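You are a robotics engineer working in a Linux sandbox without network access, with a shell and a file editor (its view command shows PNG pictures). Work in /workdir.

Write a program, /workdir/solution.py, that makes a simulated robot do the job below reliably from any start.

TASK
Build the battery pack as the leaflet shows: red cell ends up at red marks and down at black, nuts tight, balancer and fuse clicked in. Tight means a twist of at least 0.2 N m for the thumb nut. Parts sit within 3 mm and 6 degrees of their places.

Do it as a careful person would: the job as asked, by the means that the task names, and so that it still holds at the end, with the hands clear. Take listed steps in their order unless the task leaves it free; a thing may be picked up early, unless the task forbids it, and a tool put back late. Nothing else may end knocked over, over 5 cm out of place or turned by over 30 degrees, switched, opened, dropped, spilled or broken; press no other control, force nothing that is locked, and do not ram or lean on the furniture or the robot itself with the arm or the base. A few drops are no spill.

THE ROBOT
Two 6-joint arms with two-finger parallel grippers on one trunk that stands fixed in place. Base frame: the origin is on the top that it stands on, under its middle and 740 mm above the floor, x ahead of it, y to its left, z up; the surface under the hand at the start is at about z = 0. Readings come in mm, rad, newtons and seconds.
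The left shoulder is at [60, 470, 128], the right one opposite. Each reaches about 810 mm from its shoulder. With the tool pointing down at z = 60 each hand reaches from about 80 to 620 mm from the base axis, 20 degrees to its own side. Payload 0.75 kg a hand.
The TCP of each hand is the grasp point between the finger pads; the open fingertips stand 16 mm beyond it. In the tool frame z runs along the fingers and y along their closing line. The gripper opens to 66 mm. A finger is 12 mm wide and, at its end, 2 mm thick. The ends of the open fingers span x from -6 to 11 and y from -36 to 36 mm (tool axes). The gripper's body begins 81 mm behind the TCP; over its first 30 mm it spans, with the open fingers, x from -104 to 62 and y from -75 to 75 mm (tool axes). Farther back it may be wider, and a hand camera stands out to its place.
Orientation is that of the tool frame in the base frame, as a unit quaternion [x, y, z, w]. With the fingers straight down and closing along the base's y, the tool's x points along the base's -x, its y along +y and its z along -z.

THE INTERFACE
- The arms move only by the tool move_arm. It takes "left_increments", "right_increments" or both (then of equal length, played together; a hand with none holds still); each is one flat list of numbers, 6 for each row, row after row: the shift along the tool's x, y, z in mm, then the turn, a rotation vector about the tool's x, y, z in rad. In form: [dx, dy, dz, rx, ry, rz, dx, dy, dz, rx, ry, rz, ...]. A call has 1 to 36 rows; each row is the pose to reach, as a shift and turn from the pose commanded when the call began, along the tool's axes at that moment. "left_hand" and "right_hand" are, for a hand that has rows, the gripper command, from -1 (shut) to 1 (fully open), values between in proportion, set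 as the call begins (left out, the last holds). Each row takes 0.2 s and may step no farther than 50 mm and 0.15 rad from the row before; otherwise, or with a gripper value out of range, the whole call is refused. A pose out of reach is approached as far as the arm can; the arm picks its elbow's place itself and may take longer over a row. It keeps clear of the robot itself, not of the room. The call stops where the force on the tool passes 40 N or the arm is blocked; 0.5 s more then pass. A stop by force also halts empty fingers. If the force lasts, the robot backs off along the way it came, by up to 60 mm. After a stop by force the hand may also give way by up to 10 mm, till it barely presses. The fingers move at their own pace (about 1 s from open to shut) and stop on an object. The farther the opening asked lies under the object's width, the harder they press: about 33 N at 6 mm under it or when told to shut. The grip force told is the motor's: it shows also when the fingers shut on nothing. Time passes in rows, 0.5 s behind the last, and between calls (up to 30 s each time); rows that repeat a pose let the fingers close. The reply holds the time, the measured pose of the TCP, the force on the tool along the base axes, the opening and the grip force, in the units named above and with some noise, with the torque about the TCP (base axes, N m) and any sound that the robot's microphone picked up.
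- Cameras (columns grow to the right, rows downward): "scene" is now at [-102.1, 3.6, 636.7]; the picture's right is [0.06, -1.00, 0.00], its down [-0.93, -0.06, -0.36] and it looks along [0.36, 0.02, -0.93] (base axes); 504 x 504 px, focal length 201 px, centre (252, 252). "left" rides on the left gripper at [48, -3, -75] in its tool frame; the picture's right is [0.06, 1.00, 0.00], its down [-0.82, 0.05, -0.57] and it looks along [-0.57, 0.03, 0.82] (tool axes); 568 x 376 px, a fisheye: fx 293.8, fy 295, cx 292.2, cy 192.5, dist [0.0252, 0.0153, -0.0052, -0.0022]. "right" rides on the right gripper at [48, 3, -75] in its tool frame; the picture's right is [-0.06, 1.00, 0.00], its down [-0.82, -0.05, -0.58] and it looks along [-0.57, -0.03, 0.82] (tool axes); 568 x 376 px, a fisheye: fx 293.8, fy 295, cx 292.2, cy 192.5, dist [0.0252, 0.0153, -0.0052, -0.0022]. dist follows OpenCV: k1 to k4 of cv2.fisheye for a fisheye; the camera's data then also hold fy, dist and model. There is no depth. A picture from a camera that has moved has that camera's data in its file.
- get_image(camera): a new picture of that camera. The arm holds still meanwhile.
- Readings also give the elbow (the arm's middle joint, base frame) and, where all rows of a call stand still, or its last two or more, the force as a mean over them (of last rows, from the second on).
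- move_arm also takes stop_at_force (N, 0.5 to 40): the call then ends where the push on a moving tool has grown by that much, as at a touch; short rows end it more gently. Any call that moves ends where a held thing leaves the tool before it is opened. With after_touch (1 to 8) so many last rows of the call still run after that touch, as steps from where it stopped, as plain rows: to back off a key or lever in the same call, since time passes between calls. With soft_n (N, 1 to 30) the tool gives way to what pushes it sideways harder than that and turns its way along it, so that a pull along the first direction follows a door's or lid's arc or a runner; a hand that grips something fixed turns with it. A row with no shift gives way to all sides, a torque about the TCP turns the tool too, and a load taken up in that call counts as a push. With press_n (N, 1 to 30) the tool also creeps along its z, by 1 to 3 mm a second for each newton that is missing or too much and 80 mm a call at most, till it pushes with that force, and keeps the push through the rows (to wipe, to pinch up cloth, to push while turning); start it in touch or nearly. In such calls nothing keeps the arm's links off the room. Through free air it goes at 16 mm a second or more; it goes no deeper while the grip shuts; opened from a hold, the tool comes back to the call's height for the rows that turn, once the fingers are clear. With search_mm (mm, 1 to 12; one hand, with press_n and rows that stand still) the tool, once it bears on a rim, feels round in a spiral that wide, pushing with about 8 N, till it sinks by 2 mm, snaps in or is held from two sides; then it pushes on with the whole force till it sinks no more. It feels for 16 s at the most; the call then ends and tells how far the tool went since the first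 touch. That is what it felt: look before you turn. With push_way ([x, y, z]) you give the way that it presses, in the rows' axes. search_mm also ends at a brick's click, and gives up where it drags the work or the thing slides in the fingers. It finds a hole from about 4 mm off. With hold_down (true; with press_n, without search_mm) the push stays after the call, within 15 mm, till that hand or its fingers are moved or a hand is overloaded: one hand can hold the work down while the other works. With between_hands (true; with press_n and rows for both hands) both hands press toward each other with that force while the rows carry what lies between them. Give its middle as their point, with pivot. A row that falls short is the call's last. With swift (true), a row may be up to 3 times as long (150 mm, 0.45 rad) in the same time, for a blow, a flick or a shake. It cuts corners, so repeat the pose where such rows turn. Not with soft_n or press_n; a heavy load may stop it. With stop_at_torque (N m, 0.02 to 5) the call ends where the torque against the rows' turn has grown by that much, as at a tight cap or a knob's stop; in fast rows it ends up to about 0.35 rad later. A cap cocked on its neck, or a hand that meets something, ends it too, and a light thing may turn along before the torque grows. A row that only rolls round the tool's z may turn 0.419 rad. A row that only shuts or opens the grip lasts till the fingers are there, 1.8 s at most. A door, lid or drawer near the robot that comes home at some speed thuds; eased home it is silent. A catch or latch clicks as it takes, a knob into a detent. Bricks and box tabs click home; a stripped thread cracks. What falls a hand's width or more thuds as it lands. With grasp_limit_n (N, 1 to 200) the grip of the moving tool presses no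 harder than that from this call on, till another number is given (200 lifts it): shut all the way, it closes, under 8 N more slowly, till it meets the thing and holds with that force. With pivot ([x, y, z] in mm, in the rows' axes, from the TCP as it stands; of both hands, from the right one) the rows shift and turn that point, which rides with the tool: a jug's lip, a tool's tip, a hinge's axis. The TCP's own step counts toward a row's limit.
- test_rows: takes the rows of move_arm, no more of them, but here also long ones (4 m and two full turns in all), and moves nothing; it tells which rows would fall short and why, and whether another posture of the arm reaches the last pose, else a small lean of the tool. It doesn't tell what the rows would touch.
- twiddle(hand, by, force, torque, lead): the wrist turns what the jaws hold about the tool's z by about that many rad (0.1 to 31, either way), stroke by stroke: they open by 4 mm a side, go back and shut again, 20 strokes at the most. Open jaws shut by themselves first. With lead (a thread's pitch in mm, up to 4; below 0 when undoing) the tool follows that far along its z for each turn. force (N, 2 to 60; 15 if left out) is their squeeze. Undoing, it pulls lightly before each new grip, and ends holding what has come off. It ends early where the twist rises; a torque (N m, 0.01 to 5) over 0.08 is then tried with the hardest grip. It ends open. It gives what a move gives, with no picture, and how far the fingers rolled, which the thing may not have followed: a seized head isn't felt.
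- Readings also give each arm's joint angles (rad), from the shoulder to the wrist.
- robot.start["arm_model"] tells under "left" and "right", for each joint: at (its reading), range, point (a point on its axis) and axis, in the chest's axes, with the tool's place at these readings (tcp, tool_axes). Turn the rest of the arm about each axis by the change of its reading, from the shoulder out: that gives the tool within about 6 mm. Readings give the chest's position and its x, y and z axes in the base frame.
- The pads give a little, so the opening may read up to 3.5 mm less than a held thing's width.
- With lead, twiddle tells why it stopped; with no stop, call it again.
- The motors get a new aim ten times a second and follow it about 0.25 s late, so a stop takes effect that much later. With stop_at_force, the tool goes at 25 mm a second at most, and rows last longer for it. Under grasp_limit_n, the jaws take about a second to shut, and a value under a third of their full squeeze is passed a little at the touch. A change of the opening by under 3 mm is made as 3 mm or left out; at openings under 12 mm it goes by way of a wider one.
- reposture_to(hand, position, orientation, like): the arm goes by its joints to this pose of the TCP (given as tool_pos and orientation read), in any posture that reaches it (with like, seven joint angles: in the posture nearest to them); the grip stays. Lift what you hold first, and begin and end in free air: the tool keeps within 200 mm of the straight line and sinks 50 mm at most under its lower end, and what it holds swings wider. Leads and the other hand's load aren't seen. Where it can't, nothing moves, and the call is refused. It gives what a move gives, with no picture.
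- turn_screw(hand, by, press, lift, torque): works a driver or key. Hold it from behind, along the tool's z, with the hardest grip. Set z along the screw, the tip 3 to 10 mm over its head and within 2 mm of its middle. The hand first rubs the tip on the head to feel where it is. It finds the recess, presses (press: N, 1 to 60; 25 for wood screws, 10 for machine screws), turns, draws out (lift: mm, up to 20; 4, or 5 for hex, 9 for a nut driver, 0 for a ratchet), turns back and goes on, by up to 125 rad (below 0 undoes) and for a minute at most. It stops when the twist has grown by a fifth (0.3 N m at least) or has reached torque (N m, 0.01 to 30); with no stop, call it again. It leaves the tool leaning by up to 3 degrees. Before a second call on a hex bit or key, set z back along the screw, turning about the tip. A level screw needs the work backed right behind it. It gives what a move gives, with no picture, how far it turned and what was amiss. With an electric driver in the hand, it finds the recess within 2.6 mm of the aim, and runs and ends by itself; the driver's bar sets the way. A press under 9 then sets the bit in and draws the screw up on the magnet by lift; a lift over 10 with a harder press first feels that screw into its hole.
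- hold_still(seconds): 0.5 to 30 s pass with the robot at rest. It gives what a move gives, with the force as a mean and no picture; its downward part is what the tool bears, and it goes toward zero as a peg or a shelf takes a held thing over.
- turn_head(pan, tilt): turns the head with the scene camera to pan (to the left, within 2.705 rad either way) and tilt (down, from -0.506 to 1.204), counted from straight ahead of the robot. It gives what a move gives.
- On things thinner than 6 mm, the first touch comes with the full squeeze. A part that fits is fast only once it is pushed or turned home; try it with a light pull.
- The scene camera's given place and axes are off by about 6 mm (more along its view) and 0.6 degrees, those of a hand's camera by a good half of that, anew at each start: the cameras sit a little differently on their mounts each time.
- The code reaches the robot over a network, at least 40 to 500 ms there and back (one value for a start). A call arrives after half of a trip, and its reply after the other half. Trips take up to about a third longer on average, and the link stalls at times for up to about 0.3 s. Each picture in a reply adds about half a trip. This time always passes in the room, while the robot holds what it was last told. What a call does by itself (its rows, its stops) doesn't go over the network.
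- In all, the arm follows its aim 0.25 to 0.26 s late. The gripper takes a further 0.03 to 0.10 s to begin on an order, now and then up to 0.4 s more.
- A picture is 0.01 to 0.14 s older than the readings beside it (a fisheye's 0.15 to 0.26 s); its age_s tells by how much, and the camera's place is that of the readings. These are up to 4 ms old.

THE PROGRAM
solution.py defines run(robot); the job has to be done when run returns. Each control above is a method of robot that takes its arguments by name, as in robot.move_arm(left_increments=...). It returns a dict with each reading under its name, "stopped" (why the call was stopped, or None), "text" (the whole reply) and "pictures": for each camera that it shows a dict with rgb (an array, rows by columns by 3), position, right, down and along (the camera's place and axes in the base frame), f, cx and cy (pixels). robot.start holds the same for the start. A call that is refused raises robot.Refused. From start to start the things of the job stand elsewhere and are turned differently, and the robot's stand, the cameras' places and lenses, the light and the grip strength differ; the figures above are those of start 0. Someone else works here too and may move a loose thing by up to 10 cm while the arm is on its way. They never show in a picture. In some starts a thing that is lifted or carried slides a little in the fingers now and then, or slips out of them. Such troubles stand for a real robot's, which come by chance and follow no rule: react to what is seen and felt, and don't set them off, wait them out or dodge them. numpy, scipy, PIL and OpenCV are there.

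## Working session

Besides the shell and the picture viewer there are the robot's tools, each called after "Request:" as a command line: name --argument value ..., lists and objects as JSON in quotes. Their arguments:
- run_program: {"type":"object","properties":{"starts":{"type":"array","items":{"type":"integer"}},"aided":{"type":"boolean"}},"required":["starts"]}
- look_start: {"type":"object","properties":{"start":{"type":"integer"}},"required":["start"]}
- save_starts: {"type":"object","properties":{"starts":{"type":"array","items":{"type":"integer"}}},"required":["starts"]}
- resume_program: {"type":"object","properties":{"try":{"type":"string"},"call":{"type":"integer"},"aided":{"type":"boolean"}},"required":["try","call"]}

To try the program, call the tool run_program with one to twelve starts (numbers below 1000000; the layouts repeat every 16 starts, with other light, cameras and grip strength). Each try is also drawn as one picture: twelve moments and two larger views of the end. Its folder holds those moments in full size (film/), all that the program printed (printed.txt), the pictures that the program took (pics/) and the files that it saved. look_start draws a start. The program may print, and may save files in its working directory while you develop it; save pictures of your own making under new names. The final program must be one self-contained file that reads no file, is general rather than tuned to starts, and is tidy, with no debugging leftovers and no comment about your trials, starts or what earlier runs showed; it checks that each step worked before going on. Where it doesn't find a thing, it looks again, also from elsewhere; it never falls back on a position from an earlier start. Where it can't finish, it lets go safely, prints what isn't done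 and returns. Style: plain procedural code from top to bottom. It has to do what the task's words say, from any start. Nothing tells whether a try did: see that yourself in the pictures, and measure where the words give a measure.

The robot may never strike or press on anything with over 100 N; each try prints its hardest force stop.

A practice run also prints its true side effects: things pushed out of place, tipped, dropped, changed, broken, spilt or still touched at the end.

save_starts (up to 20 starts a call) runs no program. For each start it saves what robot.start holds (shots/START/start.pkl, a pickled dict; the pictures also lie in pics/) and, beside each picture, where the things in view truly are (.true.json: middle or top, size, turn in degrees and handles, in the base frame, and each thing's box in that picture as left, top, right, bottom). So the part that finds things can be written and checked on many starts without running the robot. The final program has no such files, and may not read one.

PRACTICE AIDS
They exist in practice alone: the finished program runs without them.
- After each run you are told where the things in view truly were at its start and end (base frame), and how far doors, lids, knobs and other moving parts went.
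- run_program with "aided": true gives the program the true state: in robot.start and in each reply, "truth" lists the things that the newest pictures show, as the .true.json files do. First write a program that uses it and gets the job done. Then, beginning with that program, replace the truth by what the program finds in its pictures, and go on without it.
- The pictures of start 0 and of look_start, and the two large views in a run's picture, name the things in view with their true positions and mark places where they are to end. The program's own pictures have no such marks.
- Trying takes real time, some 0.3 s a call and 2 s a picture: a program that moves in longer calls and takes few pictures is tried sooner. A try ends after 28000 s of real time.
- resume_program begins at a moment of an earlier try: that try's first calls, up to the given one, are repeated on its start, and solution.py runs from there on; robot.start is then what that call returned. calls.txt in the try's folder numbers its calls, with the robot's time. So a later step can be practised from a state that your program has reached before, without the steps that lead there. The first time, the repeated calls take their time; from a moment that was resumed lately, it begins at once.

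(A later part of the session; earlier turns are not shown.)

```bash
cd /workdir && cat src/b_parts.py
```

```text
# ---------------------------------------------------------------- the parts (origin: middle of the underside)

TABLE, WOOD, PLATE, SOCKET = (115, 135, 145), (230, 220, 180), (95, 95, 97), (74, 74, 74)
WHITE, INK, BLACK, DARK = (218, 218, 210), (235, 235, 225), (55, 55, 55), (25, 22, 20)
RED, TEAL, CAP, COPPER = (220, 55, 50), (60, 175, 165), (190, 190, 185), (175, 100, 55)
STEEL, THREAD, BRASS, TAB = (135, 140, 140), (300, 300, 295), (195, 155, 45), (235, 180, 130)
ORANGE, YELLOW, GREEN, PURPLE = (225, 120, 50), (235, 195, 50), (55, 145, 70), (120, 65, 160)

ROW, SOCKET_ROW = 22.3, -35.7
HOLES, PEGS, STUDS = (75, 45, 15, -15, -45, -75), (60, 0, -60), (108, -108)
TRAY_HOLES = [(x, y) for x in (-28, 28) for y in (-52, 0, 52)]
HOLDERS = {"balancer": (42, 75), "fuse": (42, 12)}
OVER = pose(turn=(np.pi, 0, 0))


def slab(width, length, z, colour, at=(0, 0), **more):
    return box(around(at[0], width), around(at[1], length), z, colour, **more)


def base_solids():
    face = ROW - 16.1
    solids = [slab(110, 259.6, (0, 8), PLATE),
              slab(32.2, 190, (8, 32), WHITE, (ROW, 0), holes=[(ROW, y, 11.15) for y in HOLES], bevel=1.9)]
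    for i, y in enumerate(HOLES):
        colour = BLACK if i % 2 else RED
        solids += [rod(ROW, y, 6.1, (8, 8.3), COPPER), slab(18, 18, (8, 8.1), colour, (-4.7, y)),
                   box((face - 0.1, face), around(y, 18), around(21, 18), colour)]
        for across, along in ((3.4, 11.7), (11.7, 3.4))[:2 - i % 2]:
            solids += [slab(across, along, (8, 8.2), INK, (-4.7, y)),
                       box((face - 0.2, face), around(y, along), around(21, across), INK)]
    for y, length, slot in ((55, 48, (4.9, 30.6)), (-55, 33, (3.7, 20.6))):
        solids += [slab(18.3, length, (8, 22), SOCKET, (SOCKET_ROW, y)), slab(*slot, (22, 22.1), DARK, (SOCKET_ROW, y))]
    for y, colour in zip(STUDS, (RED, BLACK)):
        solids += [rod(SOCKET_ROW, y, 6, (8, 19.3), colour), rod(ROW, y, 6.5, (8, 68), STEEL),
                   rod(ROW, y, 6.5, (68, 68.1), WHITE), rod(ROW, y, 2.9, (68, 99), STEEL),
                   rod(ROW, y, 2.9, (99, 113), THREAD)]
    return solids


STUD_HOLES = [(0, y, 3.35) for y in STUDS]
FORMS = {kind: shape(solids) for kind, solids in {
    "base": base_solids(),
    "leaflet": [box((0, 302), (-213, 213), (-2, 0), INK), box((13, 72), (-198, -48), (0, 0.1), BLACK),
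                box((44, 63), (-192, -54), (0, 0.2), YELLOW)],
    "cell tray": [slab(100, 160, (0, 24), WOOD, holes=[(x, y, 12.3) for x, y in TRAY_HOLES])],
    "parts tray": [slab(149.5, 219.5, (0, 8), WOOD), slab(16.5, 44, (8, 21), WOOD, HOLDERS["balancer"]),
                   slab(16.5, 29, (8, 21), WOOD, HOLDERS["fuse"])],
    "cell": [rod(0, 0, 10.5, (0, 57.7), TEAL), rod(0, 0, 10.5, (57.7, 68.5), RED), rod(0, 0, 4.1, (68.5, 70), CAP),
             rod(0, 0, 8.5, (-0.1, 0), CAP)],
    "frame": [slab(32.3, 240.4, (0, 10), WHITE, holes=STUD_HOLES + [(0, y, 11.29) for y in HOLES])]
    + [slab(8.1, 4, (10, 24), WHITE, (0, y)) for y in PEGS],
    "link": [slab(16, 44, (0, 2.3), TAB, shiny=True), slab(16, 24, (2.3, 14), ORANGE), slab(8.75, 4.8, (14, 14.1), DARK)],
    "bar": [slab(32.2, 240, (0, 10), YELLOW, holes=STUD_HOLES)],
    "nut": [rod(0, 0, 12.9, (0, 14), BRASS), rod(0, 0, 3.15, (14, 14.1), DARK)],
    "balancer": [slab(14, 44, (12, 39), GREEN), slab(4, 30, (0, 12), CAP)],
    "fuse": [slab(12, 29, (12, 31), PURPLE), slab(3, 20, (0, 12), CAP)],
}.items()}

CELLS, LINKS, NUTS = ([f"{kind} {i + 1}" for i in range(count)] for kind, count in (("cell", 6), ("link", 3), ("nut", 2)))
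THINGS = ["base", "leaflet", "cell tray", "parts tray", "frame", "bar", "balancer", "fuse"] + CELLS + LINKS + NUTS

# The outline of a finger as its hand's camera sees it: x, y outward from the pad, z (tool axes).
FINGER = np.array([[12.2, 13.5, -9], [7.2, 2.4, 16.3], [7.2, 0.2, 16.3], [-2.7, 0.2, 16.4], [-27.3, 7.1, -51]])
TIP = np.array([2.2, 0, 16.3])


def hand_boxes(gap):
    """The gripper as boxes in the tool frame."""
    boxes = [((-23, -78, -125), (23, 78, -80)), ((-42, -42, -240), (42, 42, -92)),
             ((-105, -30, -145), (-42, 30, -98)), ((23, -24, -105), (66, 24, -68))]
    depths = (0, 3, 7, 12, 20, 30, 45, 60, 97)
    for near, far in zip(depths, depths[1:]):
        inner, outer = gap / 2 + 0.1 * near, gap / 2 + min(2.4 + 0.44 * far, 28)
        boxes += [((-min(2.7 + 0.365 * far, 28), y0, TIP[2] - far), (min(7.2 + 0.28 * far, 29), y1, TIP[2] - near))
                  for y0, y1 in ((inner, outer), (-outer, -inner))]
    return np.array(boxes, float)


def kind_of(name):
    return name.rstrip(" 123456")


def form_of(name):
    return FORMS[kind_of(name)]
```

```bash
cd /workdir && cat src/c_belief.py
```

```text
# ---------------------------------------------------------------- where everything is, and how surely
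# One Kalman filter holds the pose of each camera and thing on what carries it, and each hand's offset from its reading.

NODES = list(HANDS) + ["left camera", "right camera", "scene camera"] + THINGS
NOWHERE = pose((0, 0, -5000))


def block(name):
    return slice(6 * NODES.index(name), 6 * NODES.index(name) + 6)


def doubt(side, height, tilt, yaw):
    """A covariance from deviations in mm and degrees."""
    return np.diag(np.array([side, side, height, tilt * DEG, tilt * DEG, yaw * DEG]) ** 2)


def place(name):
    if name is None:
        return np.eye(4)
    if name in HANDS:
        return moved(S.read[name], apart(np.eye(4), S.pose[name]))
    return place(S.carrier[name]) @ S.pose[name]


def relative(viewer, name):
    return inverse(place(viewer)) @ place(name)


def known():
    return [name for name in THINGS if place(name)[2, 3] > NOWHERE[2, 3] / 2]


def family(name):
    """A thing and all that it carries."""
    return [name] + [member for child in THINGS if S.carrier[child] == name for member in family(child)]


def put(name, T, carrier, spread):
    """Begins anew with a thing at a pose on its carrier."""
    S.pose[name], S.carrier[name] = T, carrier
    S.cov[block(name)] = S.cov[:, block(name)] = 0
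    loosen(name, spread)


def loosen(name, spread):
    S.cov[block(name), block(name)] += spread


def lever(name, T):
    """How a pose that rides with the named thing moves, along its own axes, with a step of the whole state."""
    A = np.zeros((6, len(S.cov)))
    while name:
        axes = T[:3, :3].T @ place(S.carrier[name])[:3, :3]
        arm = (T[:3, 3] - place(name)[:3, 3]) @ T[:3, :3]
        A[:, block(name)] = np.block([[axes, np.cross(axes.T, arm).T], [np.zeros((3, 3)), axes]])
        name = S.carrier[name]
    return A


def link(viewer, name):
    return lever(name, place(name)) - lever(viewer, place(name))


def carry(name, carrier):
    """Lets a thing ride on another carrier from now on."""
    T, change = relative(carrier, name), np.eye(len(S.cov))
    change[block(name)] = np.kron(np.eye(2), T[:3, :3]) @ link(carrier, name)
    S.pose[name], S.carrier[name], S.cov = T, carrier, change @ S.cov @ change.T


def gain_of(viewer, name):
    A = link(viewer, name)
    spread = A @ S.cov @ A.T + 1e-12 * np.eye(6)
    return S.cov @ A.T @ inverse(spread), spread


def follow(viewer, name, gain, goal):
    """Moves the state by the likeliest way till the thing stands at that pose to the viewer."""
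    for _ in range(3):
        step = gain @ apart(np.eye(4), inverse(relative(viewer, name)) @ goal)
        S.pose = {node: moved(T, step[block(node)]) for node, T in S.pose.items()}


def sharpen(gain, spread, information):
    S.cov = S.cov - gain @ (spread - inverse(inverse(spread) + information)) @ gain.T
    S.cov = (S.cov + S.cov.T) / 2


def drift(hand):
    """A hand's true offset changes as the arm moves."""
    step = apart(S.judged[hand], S.read[hand])
    way, turn = np.linalg.norm(step[:3]), np.linalg.norm(step[3:])
    shift, tilt = min(0.1 + 0.015 * way + 4 * turn, 4), min(0.04 + 0.004 * way + 1.5 * turn, 2.5)
    loosen(hand, doubt(shift, shift, tilt, tilt))
    S.judged[hand] = S.read[hand]


# ---------------------------------------------------------------- seeing

def camera_pose(picture):
    T = pose(picture["position"])
    T[:3, :3] = Rotation.from_matrix(np.transpose([picture["right"], picture["down"], picture["along"]])).as_matrix()
    return T


def tints(rgb):
    """Brightness and two damped differences of colour."""
    mixed = np.float32(rgb) @ np.float32([[1 / 6, 1, 0.5], [1 / 6, -1, 0.5], [1 / 6, 0, -1]])
    mixed[..., 1:] = 90 * np.tanh(mixed[..., 1:] / 90)
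    return mixed


def finger_outline(side, gap):
    return (FINGER + (0, gap / 2, 0)) * (1, side, 1)


def make_view(source, picture):
    view = {key: picture[key] for key in ("f", "fy", "cx", "cy", "dist") if key in picture}
    rgb = np.float32(picture["rgb"])
    view.update(camera=source + " camera", image=cv2.GaussianBlur(rgb, (0, 0), 0.6),
                tints=tints(cv2.GaussianBlur(rgb, (0, 0), 1.2)))
    hidden = np.ones(rgb.shape[:2], np.uint8)
    hidden[1:-1, 1:-1] = 0
    if source in HANDS:
        S.read[source] = camera_pose(picture) @ inverse(S.mount[source])
        for side in (1, -1):
            corners = finger_outline(side, S.gap[source])
            corners[0] += 0.6 * (corners[0] - corners[1])
            corners[4] += 0.3 * (corners[4] - corners[3])
            pixels = to_pixels(view, apply(inverse(S.pose[view["camera"]]), corners))
            cv2.fillPoly(hidden, [np.int32(np.r_[pixels, [[side * 2000, 2000], [side * 2000, pixels[0, 1]]]])], 1)
    for hand in HANDS:
        drift(hand)
    view["free"] = 1 - cv2.dilate(hidden, np.ones((5, 5), np.uint8))
    return view


def take_view(source):
    return make_view(source, S.robot.get_image(camera=source)["pictures"][source])


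def scenery(names=None):
    return [(form_of(name), place(name)) for name in names or known()]


def patch(view, name, shown, count=300):
    """Points on and round a thing (in its own frame), and the tints that the camera should see there."""
    form, eye = form_of(name), place(view["camera"])[:3, 3]
    margin = np.clip(0.2 * min((form["high"] - form["low"])[:2]), 4, 10)
    edges = np.vstack([apply(T, member["edges"][:, :3]) for member, T in scenery(family(name))])
    points = S.random.choice(edges, count) + S.random.normal(0, margin, (count, 3))
    rays, reach = unit(points - eye), np.linalg.norm(points - eye, axis=1)
    depth, colour = cast(scenery(shown), eye, rays)
    points = eye + rays * np.where(abs(depth - reach) < 30, depth, reach)[:, None]
    return apply(inverse(place(name)), points), tints(colour)


def likeness(view, points, expected):
    """For each set of points (camera frame), how well the picture's tints there go with the expected ones."""
    pixels = to_pixels(view, np.float32(points))
    weight = np.float32(pick_up(view["free"], pixels))[..., None]
    total = weight.sum(1, keepdims=True) + 1e-6
    seen = pick_up(view["tints"], pixels)
    seen, expected = ((t - (t * weight).sum(1, keepdims=True) / total) * weight for t in (seen, expected))
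    a, b, both = ((t * u).sum((1, 2)) for t, u in ((seen, seen), (expected, expected), (seen, expected)))
    return both / np.sqrt((a + 0.15 * b) * b + 1) * np.minimum(1, total[:, 0, 0] / 60)


def rough_step(expected, spread, rate):
    """The step from an expected pose, within its spread, that a rating of poses likes best."""
    middle, width, root = np.zeros(6), 1.3 * np.eye(6), np.linalg.cholesky(spread)
    for count in (1500, 400, 300, 300):
        draws = middle + S.random.normal(size=(count, 6)) @ width.T
        steps = draws @ root.T
        turns = expected[:3, :3] @ Rotation.from_rotvec(steps[:, 3:]).as_matrix()
        score = rate(turns, apply(expected, steps[:, :3])) - 0.004 * (draws ** 2).sum(1)
        best = draws[np.argsort(-score)[:20]]
        middle = best[0]
        width = np.linalg.cholesky(0.6 * (best - middle).T @ (best - middle) / len(best) + 1e-5 * np.eye(6))
    return root @ middle


def matching_step(view, name, spread):
    points, colours = patch(view, name, known())
    return rough_step(relative(view["camera"], name), spread, lambda turns, shifts: likeness(
        view, points @ turns.transpose(0, 2, 1) + shifts[:, None], colours))


def fine_step(view, expected, spread, step, span, edges, colour_steps):
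    """Draws edge points to the picture's edges: the better step, its information and the share of points that fit."""
    pixels, normals, slopes = edge_pixels(view, expected @ pose(step[:3], step[3:]), edges)
    off, clear = nearest_edges(view, pixels, normals, colour_steps, span)
    H = np.einsum("ni,nij->nj", normals, slopes)
    off = off + H @ step
    for _ in range(5):
        weight = clear / (1 + ((off - H @ step) / (0.2 + span / 4)) ** 2) ** 2 * 4 / (1 + len(off) / 150)
        information = (H.T * weight) @ H
        step = np.linalg.solve(information + inverse(spread), (H.T * weight) @ off)
    return step, information, np.mean((clear > 0.4) & (abs(off - H @ step) < 1))


def fit(view, name, search=True):
    """Fits a thing to a picture. Returns the share of its edges that fit (None if it can't be in sight),
    and leaves the state moved; what is needed to take the fit in is returned with it."""
    camera, form = view["camera"], form_of(name)
    expected, step = relative(camera, name), np.zeros(6)
    gain, spread = gain_of(camera, name)
    pixels, _, slopes = edge_pixels(view, expected, form["edges"][::7])
    slopes = slopes[is_free(view, pixels)]
    if len(slopes) < 4:
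        return None, None
    blur = np.sqrt(np.einsum("nai,ij,naj->n", slopes, spread, slopes).mean())
    if search and blur > 2.5:
        step = matching_step(view, name, spread)
    for spans in ((6, 4, 3), (3, 2, 2)) if blur > 1.2 else ((3, 2, 2),):
        follow(camera, name, gain, expected @ pose(step[:3], step[3:]))
        edges, colour_steps = visible_edges(view, place(camera), form, place(name), scenery())
        if len(edges) < 15:
            return None, None
        for span in spans:
            step, information, share = fine_step(view, expected, spread, step, span, edges, colour_steps)
    follow(camera, name, gain, expected @ pose(step[:3], step[3:]))
    return share, (gain, spread, information)


def see(view, name, search=True, least=0.55):
    """Takes in where a picture shows a thing. True if it does show it, None if it can't be in sight."""
    before = dict(S.pose)
    share, update = fit(view, name, search)
    if share is not None and share >= least:
        sharpen(*update)
        return True
    S.pose = before
    return None if share is None else False


def calibrate(hand, picture):
    """Finds the camera's true place on its hand from the outline of the fingers."""
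    camera = hand + " camera"
    view = make_view(hand, picture)
    edges = np.vstack([line_points(*finger_outline(side, S.gap[hand])[[i, i + 1]]) * (1, 1, 1, side, side, side)
                       for side in (1, -1) for i in (0, 2, 3)])
    expected = relative(camera, hand)
    gain, spread = gain_of(camera, hand)
    normals = edge_pixels(view, expected, edges)[1]

    def dark_inside(turns, shifts):
        pixels = to_pixels(view, edges[:, :3] @ turns.transpose(0, 2, 1) + shifts[:, None])
        inner, outer = (pick_up(view["image"], pixels + k * normals).mean(2) + 5 for k in (-3, 3))
        return np.clip(np.log(outer / inner), -0.5, 0.5).mean(1) * 2

    step = rough_step(expected, spread, dark_inside)
    for span in (6, 4, 3, 2, 2):
        step, information, share = fine_step(view, expected, spread, step, span, edges,
                                             np.tile((60.0, 70.0, 75.0), (len(edges), 1)))
    if share > 0.7:
        follow(camera, hand, gain, expected @ pose(step[:3], step[3:]))
        sharpen(gain, spread, information)
    return share > 0.7


def grid(middle, half_x, half_y, spacing):
    x, y = np.meshgrid(np.arange(-half_x, half_x + 1, spacing), np.arange(-half_y, half_y + 1, spacing))
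    return apply(middle, np.c_[x.ravel(), y.ravel(), np.zeros(x.size)])


def covers(name, points, margin=0.0):
    """Which points lie over or under a thing's outline."""
    form, own = form_of(name), apply(inverse(place(name)), points)
    return ((own > form["low"] - margin) & (own < form["high"] + margin))[..., :2].all(-1)


def find(view, name, rests, spots, carrier=None, tries=5, least=0.6):
    """Looks for a thing in each of some resting poses at each of some spots that nothing else is known to take up."""
    poses, old_carrier, cov = dict(S.pose), S.carrier[name], S.cov.copy()
    to_camera, to_carrier = inverse(place(view["camera"])), inverse(place(carrier))
    others = [other for other in known() if other not in family(name) + [carrier] and S.carrier[other] not in HANDS]
    for other in others:
        spots = spots[~covers(other, spots)]
    spots = spots[is_free(view, to_pixels(view, apply(to_camera, spots)))]
    scores = np.zeros((len(rests), len(spots)))
    tiles = np.unique(np.round(spots[:, :2] / (0.5 * place(view["camera"])[2, 3])) @ (1, 1000), return_inverse=True)[1]
    for tile in np.unique(tiles):
        for i, rest in enumerate(rests):
            put(name, to_carrier @ shifted(rest, spots[tiles == tile].mean(0)), carrier, 0)
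            points, colours = patch(view, name, family(name) + [carrier] * bool(carrier), 200)
            scores[i, tiles == tile] = likeness(view, apply(to_camera, apply(rest, points) + spots[tiles == tile, None]), colours)
    best, spread = (least, None), doubt(40, 0.5, 0.2, 30)
    for _ in range(tries):
        if not scores.size or scores.max() < 0.15 or best[0] > 0.85:
            break
        i, k = np.unravel_index(scores.argmax(), scores.shape)
        alike = [np.linalg.norm(turn_of(inverse(rest) @ rests[i])) < 0.4 for rest in rests]
        scores[np.ix_(alike, np.linalg.norm(spots - spots[k], axis=1) < 22)] = 0
        put(name, to_carrier @ shifted(rests[i], spots[k]), carrier, spread)
        axes, slack = np.kron(np.eye(2), rests[i][:3, :3]), 2 + max(form_of(name)["high"] - form_of(name)["low"]) / 12
        step = matching_step(view, name, axes.T @ doubt(slack, 0.1, 0.1, 6) @ axes)
        T = S.pose[name] = S.pose[name] @ pose(step[:3], step[3:])
        if not any(covers(other, middle_of(name)) for other in others if kind_of(other) == kind_of(name)):
            best = max(best, (fit(view, name, search=False)[0] or 0, T), key=lambda pair: pair[0])
        S.pose = dict(poses)
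    if best[1] is None:
        S.pose, S.carrier[name], S.cov = poses, old_carrier, cov
        return False
    put(name, best[1], carrier, spread)
    return see(view, name, search=False, least=0)


def middle_of(name):
    return apply(place(name), (form_of(name)["low"] + form_of(name)["high"]) / 2)


def begin(robot):
    """Sets up the state from the first readings."""
    S.robot, S.random = robot, np.random.default_rng(0)
    S.pose, S.carrier, S.cov = {}, {}, np.zeros((6 * len(NODES), 6 * len(NODES)))
    S.read, S.gap, S.joints, S.mount, S.arm, S.slack, S.aim = ({} for _ in range(7))
    note(robot.start)
    S.judged = dict(S.read)
    chest = pose(robot.start["chest position"])
    chest[:3, :3] = np.transpose(robot.start["chest axes"])
    for hand in HANDS:
        S.arm[hand], S.slack[hand] = arm_from(robot.start["arm_model"][hand], chest), np.zeros(6)
        S.aim[hand] = present_joints(hand)
        S.mount[hand] = inverse(S.arm[hand].tool) @ camera_pose(robot.start["pictures"][hand])
        put(hand, np.eye(4), None, doubt(5, 5, 2.5, 2.5))
        put(hand + " camera", S.mount[hand], hand, doubt(3.5, 3.5, 0.35, 0.35))
    for name in THINGS:
        put(name, NOWHERE, None, 0)
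    put("scene camera", camera_pose(robot.start["pictures"]["scene"]), None, doubt(5, 7, 0.5, 0.5))
```

```bash
cd /workdir && cat src/d_motion.py src/e_plan.py
```

```text
# ---------------------------------------------------------------- the arms

JOINTS = [0, 1, 3, 4, 5, 6]
DEAD_BAND = np.array([5, 11, 7, 3, 2, 5]) / 1000


def arm_from(model, chest):
    tool = pose(model["tcp"])
    tool[:3, :3] = Rotation.from_matrix(np.transpose(model["tool_axes"])).as_matrix()
    return SimpleNamespace(at=np.array(model["at"])[JOINTS], limits=np.array(model["range"])[JOINTS].T,
                           points=apply(chest, model["point"])[JOINTS], tool=chest @ tool,
                           axes=unit(np.array(model["axis"])[JOINTS] @ chest[:3, :3].T))


def forward(hand, joints):
    """The tool's pose at these joint angles, and its Jacobian."""
    arm, T, axes, points = S.arm[hand], np.eye(4), [], []
    for axis, point, angle in zip(arm.axes, arm.points, joints - arm.at):
        axes.append(T[:3, :3] @ axis)
        points.append(apply(T, point))
        turn = pose(turn=axis * angle)
        T = T @ shifted(turn, point - apply(turn, point))
    T = T @ arm.tool
    return T, np.c_[np.cross(axes, T[:3, 3] - points), axes].T


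def backward(hand, goal, joints):
    """Joint angles, from those given, that bring the tool to a pose, and by how many mm it falls short."""
    scale = np.array([1, 1, 1, 200, 200, 200])
    for _ in range(40):
        T, J = forward(hand, joints)
        error, J = apart(T, goal) * scale, J * scale[:, None]
        if abs(error).max() < 0.01:
            break
        step = np.linalg.solve(J.T @ J + 9 * np.eye(6), J.T @ error)
        joints = np.clip(joints + step * min(1, 0.4 / abs(step).max()), *S.arm[hand].limits)
    return joints, abs(error).max()


def note(reply):
    """Keeps the readings of a reply."""
    S.reply = reply
    for hand in HANDS:
        S.read[hand] = pose(reply[hand + "_tool_pos"], Rotation.from_quat(reply[hand + "_orientation"]).as_rotvec())
        S.gap[hand] = reply[hand + "_finger_gap"]
        S.joints[hand] = np.array(reply[hand + "_joint angles"])[JOINTS]
    return reply["stopped"]


def true_pose(hand, joints):
    return moved(forward(hand, joints)[0], apart(np.eye(4), S.pose[hand]))


def joints_for(hand, goal, near):
    """Joint angles at which the hand truly has a pose."""
    return backward(hand, moved(goal, -apart(np.eye(4), S.pose[hand])), near)[0]


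def present_joints(hand):
    return backward(hand, S.read[hand], S.joints[hand])[0]


def send(hand, aims, trust=1.0, **options):
    """One call whose rows are these joint aims. Friction keeps a joint a dead band behind its last aim,
    so the readings tell what is commanded; trust is their weight against the aim that was sent."""
    start = inverse(forward(hand, S.aim[hand])[0])
    rows = [apart(np.eye(4), start @ forward(hand, aim)[0]) for aim in aims]
    stopped = note(S.robot.move_arm(**{hand + "_increments": np.round(rows, 5).ravel().tolist()}, **options))
    S.aim[hand] = aims[-1] + (1 if stopped else trust) * (present_joints(hand) + DEAD_BAND * S.slack[hand] - aims[-1])
    return stopped


def play(hand, path, **options):
    """Moves through joint angles, one set a row, leading each joint by its dead band. Tells why it stopped, if so."""
    joints, slack, aims, slacks = present_joints(hand), S.slack[hand], [S.aim[hand]], [S.slack[hand]]
    for following in path + path[-1:]:
        moves = abs(following - joints) > 0.0015
        joints, slack = np.where(moves, following, joints), np.where(moves, np.sign(following - joints), slack)
        last, aim = aims[-1], joints + DEAD_BAND * slack
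        step = apart(forward(hand, last)[0], forward(hand, aim)[0])
        count = int(max(np.linalg.norm(step[:3]) / 44, np.linalg.norm(step[3:]) / 0.13)) + 1
        aims += [last + (aim - last) * (i + 1) / count for i in range(count)]
        slacks += [slack] * count
    trust = 1.0 if abs(aims[-1] - aims[0]).max() > 0.1 else 0.4
    for i in range(1, len(aims), 36):
        S.slack[hand] = slacks[i:i + 36][-1]
        stopped = send(hand, aims[i:i + 36], trust, **options)
        if stopped:
            return stopped


def line(hand, joints, goal, pace=35):
    """Joint angles along a straight line from those given to a pose, so many mm apart."""
    start, path = true_pose(hand, joints), [joints]
    step = apart(start, goal)
    count = int(max(np.linalg.norm(step[:3]) / pace, np.linalg.norm(step[3:]) / 0.1)) + 1
    for i in range(count):
        path.append(joints_for(hand, between(start, goal, (i + 1) / count), path[-1]))
    return path[1:]


def go(hand, goal, pace=35, **options):
    return play(hand, line(hand, present_joints(hand), goal, pace), **options)


def swing(hand, start, end):
    """Joint angles from one set to another, with the tool kept on a straight line that bends round the mast."""
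    a, b = (forward(hand, joints)[0][:3, 3] for joints in (start, end))
    least = min(200, np.hypot(*a[:2]), np.hypot(*b[:2]))
    count = int(max(np.linalg.norm(b - a) / 32, abs(end - start)[[0, 3, 4, 5]].sum() / 0.12, abs(end - start).max() / 0.1)) + 1
    path = []
    for share in np.arange(1, count + 1) / count:
        joints = start + share * (end - start)
        T, point = forward(hand, joints)[0], a + share * (b - a)
        T[:3, 3] = np.r_[point[:2] * max(1, least / np.hypot(*point[:2])), point[2]]
        path.append(backward(hand, T, joints)[0])
    return path


def set_grip(hand, gap, **options):
    """Opens or shuts the fingers to a gap in mm."""
    return note(S.robot.move_arm(**{hand + "_increments": [0.0] * 12}, **opening(hand, gap), **options))


def opening(hand, gap):
    return {hand + "_hand": min(gap / 33 - 1, 1)}


def downward(point, yaw, lean=0.0):
    """The hand pointing down, its camera toward -x at yaw 0, leaning so that the fingers point away from the camera."""
    return flat(*point, yaw) @ pose(turn=(0, np.pi - lean, 0))


def bearing(hand, point):
    way = point - S.arm[hand].points[0]
    return np.arctan2(way[1], way[0])


def wrist_at(T):
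    return apply(T, (0, 0, -200))


def stretch(hand, T):
    return np.linalg.norm(wrist_at(T) - S.arm[hand].points[1])


def arm_angles(hand, wrist):
    """The arm's heading, the upper arm's dip and the elbow's bend that bring the wrist to a point."""
    shoulder, elbow, _, own_wrist = S.arm[hand].points[1:5]
    upper, fore, way = (np.linalg.norm(b - a) for a, b in ((shoulder, elbow), (elbow, own_wrist), (shoulder, wrist)))
    lift, bend = np.arccos(np.clip([(upper ** 2 + way ** 2 - fore ** 2) / (2 * upper * way),
                                    (way ** 2 - upper ** 2 - fore ** 2) / (2 * upper * fore)], -1, 1))
    return np.array([bearing(hand, wrist), -lift - np.arcsin((wrist - shoulder)[2] / way), bend])


def posture(hand, goal):
    """Joint angles for a pose, with the elbow up and the wrist bent the way it is for a downward tool."""
    arm, joints = S.arm[hand], np.zeros(6)
    change = arm_angles(hand, wrist_at(goal)) - arm_angles(hand, arm.points[4])
    joints[:3] = arm.at[:3] + change * (arm.axes[0, 2], 1, 1)
    T, J = forward(hand, joints)
    z, axes = goal[:3, 2] @ T[:3, :3], J[3:, 3:].T @ T[:3, :3]
    joints[3:5] = np.arctan2(z[1], z[0]) * axes[0, 2], np.arctan2(np.hypot(z[0], z[1]), z[2])
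    joints[5] = turn_of(inverse(forward(hand, joints)[0]) @ goal)[2] * axes[2, 2]
    return joints


# ---------------------------------------------------------------- choosing hands and grips

PAD = np.array([2.2, 0, 11])
CLEAR_HEIGHT, LONGEST_STRETCH = 130, 596
LEANS = (0, 12, -12, 24, -24, 36, -36, 48, -48)


def pinch(width, height, yaw=90 * DEG, side=np.eye(4), offset=0.0, leans=LEANS, price=0.0):
    """A place to pinch a part: how wide it is there, and the pose of the pads' middle on it."""
    return SimpleNamespace(width=width, leans=leans, price=price,
                           pads=flat(0, 0, height) @ side @ downward((0, 0, 0), yaw) @ pose((offset, 0, 0)))


PINCHES = {
    "cell": [pinch(21, 55), pinch(21, 15, side=OVER)],
    "frame": [pinch(32.3, 6.8)],
    "bar": [pinch(32.2, 6.8)],
    "link": [pinch(16, 7.5)],
    "nut": [pinch(25.8, 7.5, offset=PAD[0], leans=(0,))],
    "balancer": [pinch(14, 31), pinch(44, 31, yaw=0)],
    "fuse": [pinch(12, 23), pinch(29, 23, yaw=0)],
}


def other(hand):
    return HANDS[1 - HANDS.index(hand)]


def alike_turns(name):
    """The turns about its own z that leave a part looking the same."""
    count = 24 if kind_of(name) in ("cell", "nut") else 2
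    return [flat(0, 0, 0, 2 * np.pi * i / count) for i in range(count)]


def grips_of(name):
    """All ways to hold a part, the plainest first."""
    grips = []
    for p in PINCHES[kind_of(name)]:
        for lean in np.array(p.leans) * DEG:
            shallower = max(0, 5.3 * (np.cos(lean) - 1) + 5 * abs(np.sin(lean)))
            grips.append(SimpleNamespace(width=p.width, price=p.price + abs(lean) / (12 * DEG),
                                         hand=p.pads @ pose((0, 0, -shallower), (0, lean, 0)) @ pose(-PAD)))
    return sorted(grips, key=lambda grip: grip.price)


def clearance(T, gap, but):
    """The room between a hand at this pose and the table and all things but one."""
    boxes = hand_boxes(gap)
    corners = apply(T, corners_of(boxes))
    room = corners[:, 2].min()
    for name in known():
        form, at = form_of(name), place(name)
        if name != but and room_between(form["boxes"], apply(inverse(at), T[None, :3, 3])) < 200:
            margin = 25 * (name == "leaflet")
            room = min(room, room_between(boxes, apply(inverse(T) @ at, form["edges"][::4, :3])) - margin,
                       room_between(form["boxes"], apply(inverse(at), corners)) - margin)
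    return room


def overhead(T, name, part):
    """A pose of the hand raised till it, and a part that rides with it, clear all that stands on the table."""
    lowest = apply(T, corners_of(hand_boxes(30)))[:, 2].min()
    if name:
        lowest = min(lowest, apply(part, corners_of(form_of(name)["boxes"]))[:, 2].min())
    return shifted(T, max(0, CLEAR_HEIGHT - lowest) * UP)


def strain(hand, T):
    """How awkward a pose is for the arm; infinite if it is out of reach."""
    if stretch(hand, T) > LONGEST_STRETCH:
        return np.inf
    joints = posture(hand, T)
    if (joints < S.arm[hand].limits[0] + 0.1).any() or (joints > S.arm[hand].limits[1] - 0.1).any():
        return np.inf
    return (max(0, stretch(hand, T) - 560) / 15 + 0.5 * abs(joints[3]) + 10 * max(0, 0.35 - abs(joints[4]))
            + 0.15 * joints[5] ** 2)


def best_turn(hand, name, part, hold, gap, turn_price=0.0):
    """Of the alike turns of a part at a pose, the one that suits a hand which holds it so, and its price."""
    options = []
    for turn in alike_turns(name):
        T = part @ turn @ hold
        if T[2, 2] < 0.1 and stretch(hand, overhead(T, name, part)) < LONGEST_STRETCH:
            turned = np.linalg.norm(turn_of(inverse(place(name)) @ part @ turn))
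            options.append((strain(hand, T) + turn_price * turned, part @ turn))
    best = (np.inf, None)
    for price, turned in sorted(options, key=lambda option: option[0]):
        if price < best[0] and clearance(turned @ hold, gap, name) > 0.3:
            price += 0.3 * max(0, 5 - clearance(shifted(turned @ hold, 5 * UP), gap, name))
            best = min(best, (price, turned), key=lambda option: option[0])
    return best


def meeting(giver, name, held, grip):
    """Where a hand that holds a part so (its pose on the part) can offer it to the other for a grip:
    the price, and the poses of both hands."""
    taker, best = other(giver), (np.inf, None, None)
    across = unit((S.arm[taker].points[0] - S.arm[giver].points[0]))
    giving, taking = hand_boxes(grip.width), hand_boxes(grip.width + 16)
    for turn in alike_turns(name)[::max(1, len(alike_turns(name)) // 4)]:
        G = inverse(held) @ turn @ grip.hand
        if min(room_between(giving, apply(G, corners_of(taking))), room_between(taking, apply(inverse(G), corners_of(giving)))) < 3:
            continue
        level = pose(turn=Rotation.align_vectors([across], [unit(UP - G[:3, 2])])[0].as_rotvec())
        for roll in np.arange(12) * np.pi / 6:
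            T = pose(turn=roll * across) @ level
            T = shifted(T, (210, 0, 240) - apply(T, G[:3, 3] / 2))
            price = strain(giver, T) + strain(taker, T @ G) + 3 * (T[2, 2] + (T @ G)[2, 2])
            best = min(best, (price, T, T @ G), key=lambda option: option[0])
    return best


def plan(name, seat):
    """The hand and grip that take a part up, and those that put it in its seat (the same, if that can be)."""
    picks, places, best = [], [], (np.inf, None, None)
    for grip in grips_of(name):
        if grip.price > best[0]:
            break
        for hand in HANDS:
            pick_price, part = best_turn(hand, name, place(name), grip.hand, grip.width + 16)
            place_price = best_turn(hand, name, place("base") @ seat, grip.hand, grip.width + 6)[0]
            way = SimpleNamespace(hand=hand, grip=grip, part=part)
            picks.append((grip.price + pick_price, way))
            places.append((grip.price + place_price, way))
            best = min(best, (grip.price + pick_price + place_price, way, way), key=lambda option: option[0])
    if best[1]:
        return best[1:]
    pairs = [(a + b, first, second) for a, first in picks for b, second in places if a + b < np.inf and first.hand != second.hand]
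    for _, first, second in sorted(pairs, key=lambda option: option[0]):
        if meeting(first.hand, name, first.grip.hand, second.grip)[0] < np.inf:
            return first, second
    price, first = min(picks, key=lambda option: option[0])
    return first if price < np.inf else None, None
```

```bash
cd /workdir && cat src/f_job.py; echo ------; cat exp3.py; echo ------; cat hooks.py; echo -----; cat build.py brief.sh mv.py
```

```text
# ---------------------------------------------------------------- looking and getting about

def load_of(hand):
    return next((name for name in THINGS if S.carrier[name] == hand), None)


def travel(hand, goal, **options):
    """Goes up, across and down to a pose."""
    load = load_of(hand)
    rise, above = (overhead(T, load, T @ S.pose[load or hand]) for T in (place(hand), goal))
    end = joints_for(hand, above, posture(hand, above))
    path = line(hand, present_joints(hand), rise)
    path += path[-1:] + swing(hand, path[-1], end)
    path += path[-1:] + line(hand, end, goal)
    return play(hand, path, **options)


def park(hand):
    """Takes a hand out of the middle."""
    side = np.sign(S.arm[hand].points[0, 1])
    if side * place(hand)[1, 3] < 300:
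        travel(hand, downward((230, side * 380, 200), 0))


def view_from_above(hand, point, height, yaw):
    T = downward((0, 0, 0), yaw, -17 * DEG)
    travel(hand, shifted(T, point + height * UP - apply(T, S.pose[hand + " camera"][:3, 3])), **opening(hand, 66))
    return take_view(hand)


def settle_in_fingers(name, side, turn):
    """A held thing may have slid between the pads, or turned about them."""
    A = np.eye(6)
    A[:3, 3:] = np.cross(np.eye(3), S.pose[name][:3, 3] - PAD).T
    loosen(name, A @ np.diag(np.array([side, 0.1 * side, side, 0.15 * turn * DEG, turn * DEG, 0.15 * turn * DEG]) ** 2) @ A.T)


def survey():
    for hand in HANDS:
        calibrate(hand, S.robot.start["pictures"][hand])
    view = make_view("scene", S.robot.start["pictures"]["scene"])
    for cell, hole in zip(CELLS, TRAY_HOLES):
        put(cell, flat(*hole, 5), "cell tray", doubt(1, 0.3, 1, 1))
    for name in ("bar", "parts tray", "base", "cell tray", "frame"):
        find(view, name, [flat(0, 0, 0, yaw * DEG) for yaw in range(-45, 46, 9)], grid(flat(130, 0, 0), 180, 420, 12), least=0.5)
    find(view, "leaflet", [flat(0, 0, 0, yaw * DEG) @ pose(turn=(0, -60 * DEG, 0)) for yaw in range(-18, 19, 6)],
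         grid(flat(380, 0, 0), 100, 260, 15), least=0.5)
    T = place("parts tray")
    for name, at in HOLDERS.items():
        put(name, flat(*at, 10), "parts tray", doubt(3, 0.5, 1, 1))
    view = view_from_above("right", T[:3, 3], 330, yaw_of(T))
    for name in ("parts tray", "base", "bar", "balancer", "fuse"):
        see(view, name)
    T = place("parts tray")
    spots, yaws = grid(T @ pose((0, 0, 8)), 66, 102, 6), [flat(0, 0, 0, yaw_of(T) + a * DEG) for a in (0, -30, 30)]
    for name in LINKS + NUTS:
        find(view, name, yaws, spots, "parts tray")
    T = place("cell tray")
    view = view_from_above("left", T[:3, 3], 300, yaw_of(T))
    for name in ("cell tray", "base", "frame"):
        see(view, name)
    for cell, hole in zip(CELLS, TRAY_HOLES):
        ways, scores = (flat(*hole, 5), flat(*hole, 75) @ OVER), []
        for T in ways:
            put(cell, T, "cell tray", 0)
            points, colours = patch(view, cell, known())
            scores.append(likeness(view, apply(relative(view["camera"], cell), points)[None], colours)[0])
        put(cell, ways[np.argmax(scores)], "cell tray", doubt(1, 0.3, 1, 1))
    for cell in CELLS:
        see(view, cell)


# ---------------------------------------------------------------- taking, handing over and placing

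def span(name, T):
    """The lowest and the highest z of a thing at a pose."""
    z = apply(T, corners_of(form_of(name)["boxes"]))[:, 2]
    return z.min(), z.max()


def look_at(hand, name):
    view = take_view(hand)
    if S.carrier[name] in THINGS:
        see(view, S.carrier[name])
    return see(view, name)


def shut_on(hand, name, grip):
    """Shuts the fingers; they draw the thing to their middle. Tells whether it is between them."""
    set_grip(hand, 0)
    if not grip.width - 4.5 < S.gap[hand] < grip.width + 2:
        return False
    T = relative(hand, name)
    nearest = min((inverse(turn @ grip.hand) for turn in alike_turns(name)), key=lambda M: np.linalg.norm(apart(M, T)[3:]))
    step = apart(pose(PAD), T @ inverse(nearest) @ pose(PAD)) * (1, 0, 1, 0, 1, 0)
    put(name, moved(pose(PAD), step) @ pose(-PAD) @ nearest, hand, doubt(0.4, 0.4, 0.4, 0.4))
    settle_in_fingers(name, 1, 2)
    return True


def take_up(name, way):
    hand, grip = way.hand, way.grip
    hold = inverse(place(name)) @ way.part @ grip.hand
    depth = span(name, place(name))[1] - apply(way.part @ grip.hand, TIP)[2] + 6
    park(other(hand))
    travel(hand, shifted(place(name) @ hold, (depth + 40) * UP), **opening(hand, grip.width + 16))
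    if not look_at(hand, name):
        return False
    go(hand, shifted(place(name) @ hold, depth * UP), pace=15)
    look_at(hand, name)
    go(hand, shifted(place(name) @ hold, depth * UP))
    go(hand, place(name) @ hold, pace=6, stop_at_force=15)
    print("grip miss", six(apart(place(hand), place(name) @ hold)))
    if not shut_on(hand, name, grip):
        return False
    go(hand, shifted(place(hand), 25 * UP), pace=8)
    return S.gap[hand] > grip.width - 5


def hand_over(name, first, second):
    giver, taker = first.hand, second.hand
    _, offer, take = meeting(giver, name, inverse(S.pose[name]), second.grip)
    hold = inverse(offer @ S.pose[name]) @ take
    travel(giver, offer)
    settle_in_fingers(name, 2, 4)
    see(take_view(giver), name)
    travel(taker, place(name) @ hold @ pose((0, 0, -70)), **opening(taker, 60))
    for back in (30, 0):
        if not see(take_view(taker), name):
            return False
        go(taker, place(name) @ hold @ pose((0, 0, -back)), pace=10)
    see(take_view(taker), name)
    print("take miss", six(apart(place(taker), place(name) @ hold)))
    go(taker, place(name) @ hold)
    if not shut_on(taker, name, second.grip):
        return False
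    set_grip(giver, 50)
    go(giver, place(giver) @ pose((0, 0, -70)), pace=15)
    park(giver)
    return True


def aim(hand, name, seat, lift):
    """The hand's pose that has the held part so far over its seat."""
    return shifted(place("base") @ seat, lift * UP) @ inverse(S.pose[name])


def offsets(name, seat, T):
    """Where the lower corners of a part at a pose are, from where they belong."""
    corners = corners_of(form_of(name)["boxes"][:1])
    corners = corners[apply(seat, corners)[:, 2] < apply(seat, corners)[:, 2].mean()]
    return apply(inverse(place("base")) @ T, corners) - apply(seat, corners)


def line_up(hand, name, seat, lift, within):
    """Sets the joints so that the shoulder alone can lower the part to a height over its seat; the others
    then stay where friction holds them. Returns the joint angles for that height."""
    wanted = joints_for(hand, aim(hand, name, seat, lift), present_joints(hand))
    shoulder = np.eye(6)[1]
    raised = wanted + shoulder * 6 / forward(hand, wanted)[1][2, 1]
    for attempt in range(12):
        play(hand, [raised])
        lowered = np.where(shoulder, wanted, present_joints(hand))
        miss = np.linalg.norm(offsets(name, seat, true_pose(hand, lowered) @ S.pose[name])[:, :2], axis=1).max()
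        print("line up", miss.round(2), (lowered - wanted) * 1000)
        if miss < within * (1 + 0.1 * attempt):
            break
    return lowered


def lower(hand, name, seat, entry, within, depth, force):
    """Lines a part up and lowers it to a height over its seat, or till it meets something."""
    lowered = line_up(hand, name, seat, entry - 1, within)
    path = list(np.linspace(present_joints(hand), lowered, 4)[1:])
    return play(hand, path + line(hand, lowered, aim(hand, name, seat, depth), 5), stop_at_force=force)


def look_at_work(hand, name, side=0.3, turn=0.5):
    settle_in_fingers(name, side, turn)
    view = take_view(hand)
    return see(view, "base"), see(view, name)


ENTRY = {"cell": (17, 1.2), "frame": (46, 0.7), "link": (7, 0.6), "bar": (15, 0.7), "nut": (5, 0.6),
         "balancer": (12, 0.6), "fuse": (12, 0.6)}


def bring_over(hand, name, seat, grip):
    seat = inverse(place("base")) @ best_turn(hand, name, place("base") @ seat, inverse(S.pose[name]), grip.width + 6,
                                              turn_price=len(alike_turns(name)) == 2)[1]
    entry = ENTRY[kind_of(name)][0]
    travel(hand, aim(hand, name, seat, entry + 30))
    look_at_work(hand, name, 2, 4)
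    go(hand, aim(hand, name, seat, entry + 6), pace=10)
    look_at_work(hand, name)
    return seat


def let_go(hand, name, seat, grip):
    set_grip(hand, grip.width + 8)
    put(name, seat, "base", doubt(1, 1.5, 1.5, 1.5))
    go(hand, shifted(place(hand), 45 * UP), pace=12)
    look_at(hand, name)
    print("seated", six(apart(seat, S.pose[name])))


STEPS = ([("cell", flat(ROW, y, 15)) for y in HOLES[::2]] + [("cell", flat(ROW, y, 85) @ OVER) for y in HOLES[1::2]]
         + [("frame", flat(ROW, 0, 68))] + [("link", flat(ROW, y, 85)) for y in PEGS] + [("bar", flat(ROW, 0, 99))]
         + [("nut", flat(ROW, y, 109)) for y in STUDS]
         + [("balancer", flat(SOCKET_ROW, 55, 10)), ("fuse", flat(SOCKET_ROW, -55, 10))])


def next_part(kind, seat):
    """Of the loose parts of a kind, the nearest one that stands the right way up, if any does."""
    loose = [name for name in THINGS if kind_of(name) == kind and S.carrier[name] != "base"]
    return min(loose, key=lambda name: np.linalg.norm(middle_of(name) - middle_of("base")) - 1000 * place(name)[2, 2] * seat[2, 2])
------
def step(i):
    kind,seat=STEPS[i]
    for k in range(3):
        name=next_part(kind,seat); a,b=plan(name,seat); print('---',i,name,a.hand,a.grip.width,a.grip.price,b.hand,b.grip.price)
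        was=S.pose[name],S.carrier[name]
        if take_up(name,a): break
        print('FAILED take'); put(name,*was,doubt(3,1,3,3)); set_grip(a.hand,50)
    if a is not b and not hand_over(name,a,b): print('FAILED handover'); return
    h=b.hand
    seat=bring_over(h,name,seat,b.grip); entry,within=ENTRY[kind]
    for k in range(3):
        lower(h,name,seat,entry,within,-2,12)
        look_at_work(h,name,1,3); o=offsets(name,seat,place(name)); print('offsets',o.ravel())
        if o[:,2].max()<3.5: break
        go(h,shifted(place(h),(entry+6-o[:,2].min())*UP),pace=8); look_at_work(h,name,1,3)
        go(h,aim(h,name,seat,entry+6));look_at_work(h,name)
    else: print('FAILED insert'); return
    let_go(h,name,seat,b.grip); mark(i); return True
def body(robot):
    begin(robot); survey(); mark('survey')
    for i in range(11):
        if not step(i): break
run=guarded(body)
------
# ---- development hooks
import pickle,time,os,sys,traceback,glob
np.set_printoptions(precision=1,suppress=True,linewidth=200)
DEV=SimpleNamespace(calls=0,views=[],log=[],t0=time.time(),truth=None,quiet=False)
def snapshot(): return {k:(dict(v) if isinstance(v,dict) else v.copy() if isinstance(v,np.ndarray) else v) for k,v in vars(S).items() if k not in('robot','reply')}
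def mark(tag):
    pickle.dump((DEV.calls,snapshot()),open(f'mark_{tag}.pkl','wb')); print(f'== mark {tag} call {DEV.calls} t={S.reply.get("time_s")} real={time.time()-DEV.t0:.0f}')
def restore(path,robot):
    DEV.calls,st=pickle.load(open(path,'rb')); vars(S).update(st); S.robot=robot; note(robot.start)
def resume(run,tag,robot):
    """restores the mark whose readings match this start"""
    for path in glob.glob(f'/workdir/runs/{run}_start*/mark_{tag}.pkl'):
        st=pickle.load(open(path,'rb'))[1]
        if all(np.linalg.norm(st['read'][h][:3,3]-robot.start[h+'_tool_pos'])<1.5 for h in HANDS): print('resumed',path); return restore(path,robot)
    raise SystemExit('no mark')
def six(d): return np.r_[d[:3],d[3:]/DEG]
class Spy:
    def __init__(s,r): s.r=r; s.start=r.start; s.Refused=r.Refused
    def __getattr__(s,n):
        f=getattr(s.r,n)
        def g(**k):
            out=f(**k); DEV.calls+=1
            if out.get('truth'): DEV.truth=out['truth']
            if n!='get_image':
                h='left' if 'left_increments' in k or k.get('hand')=='left' else 'right'
                opts={a:b for a,b in k.items() if not a.endswith('increments')}
                extra=[l for l in out['text'].split('\n') if not l.startswith(('left','right','time','chest','head'))]
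                DEV.log.append((DEV.calls,n,k,{a:b for a,b in out.items() if a!='pictures'}))
                print(f"   [{DEV.calls}] {n[:4]} {h[0]} r{len(k.get(h+'_increments',[]))//6} {opts or ''} t={out['time_s']} p={out[h+'_tool_pos']} F={out[h+'_contact_force']} gap={out[h+'_finger_gap']} {out['stopped'] or ''} {' '.join(extra)[:300]}")
            return out
        return g
_make_view=make_view
def make_view(source,picture):
    v=_make_view(source,picture); v['n']=DEV.calls
    os.makedirs('views',exist_ok=True); v['file']=f'views/{DEV.calls:04d}{source[0]}.pkl'
    pickle.dump((source,picture,snapshot(),DEV.truth),open(v['file'],'wb'))
    return v
_see=see;_fit=fit
def fit(view,name,search=True):
    r=_fit(view,name,search); DEV.share=r[0]; return r
def see(view,name,*a,**k):
    before=relative(view['camera'],name); t=time.time(); r=_see(view,name,*a,**k)
    d=apart(np.eye(4),inverse(before)@relative(view['camera'],name))
    if r is not None: print(f"   <{view['n']}> {name}: {DEV.share:.2f} {'' if r else 'NOT SEEN'} step {six(d)} ({time.time()-t:.1f}s)")
    else: print(f"   <{view['n']}> {name}: out of sight")
    pickle.dump((dict(S.pose),dict(S.carrier)),open(view['file']+'.after','wb'))
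    return r
def guarded(body):
    def run(robot):
        try: body(Spy(robot))
        except Exception: traceback.print_exc(file=sys.stdout)
        finally:
            pickle.dump(DEV.log,open('calls.pkl','wb')); print(' '*2100); print('real',round(time.time()-DEV.t0),'calls',DEV.calls)
    return run
-----
import sys,glob
parts=sorted(glob.glob('/workdir/src/[a-y]_*.py'))
text=''.join(open(p).read() for p in parts)
for extra in sys.argv[1:]: text+='\n\n'+open(extra).read()
open('/workdir/solution.py','w').write(text)
#!/bin/bash
# brief.sh RUN [from-step]
for d in runs/$1_start*; do echo "## $d"; grep -E '^(line up|grip miss|take miss|offsets|seated|---|FAILED|[A-Za-z]*Error|Refused|real|!)|stopped in|NOT SEEN' $d/printed.txt | sed -E 's/line up ([0-9.]+) .*/L\1/; s/.*(stopped in row [0-9]+)[^:]*: ([^;]{0,40}).*/STOP(\2)/; s/ +<([0-9]+)> (.*) NOT SEEN.*/NS<\1 \2>/; s/\[ +/[/g; s/ +/ /g' | awk '/^---/{print ""} {printf "%s | ", $0}' | awk -v a=${2:-0} '$2>=a' | cut -c1-${3:-600}; echo; done
# mv.py out cols scale [raw] [crop=] RUN_start:n ...
from views import *
out,cols,sc=sys.argv[1:4]; sc=float(sc); ims=[]; crop=[list(map(int,a[5:].split(','))) for a in sys.argv if a.startswith('crop=')]
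for a in sys.argv[4:]:
    if ':' not in a: continue
    r,ns=a.split(':')
    for n in ns.split(','):
        f,source,pic,v=load('runs/'+r.replace('_','_start'),n)
        if 'before' not in sys.argv: after(f)
        im=cv2.resize(pic['rgb'],None,fx=sc,fy=sc,interpolation=cv2.INTER_CUBIC) if 'raw' in sys.argv else overlay(v,pic['rgb'],sc=sc)
        if crop: x0,y0,x1,y1=[int(c*sc) for c in crop[0]]; im=im[y0:y1,x0:x1]
        ims.append((f'{r}:{n}',im))
sheet(ims,'v/'+out+'.png',int(cols),1)
```

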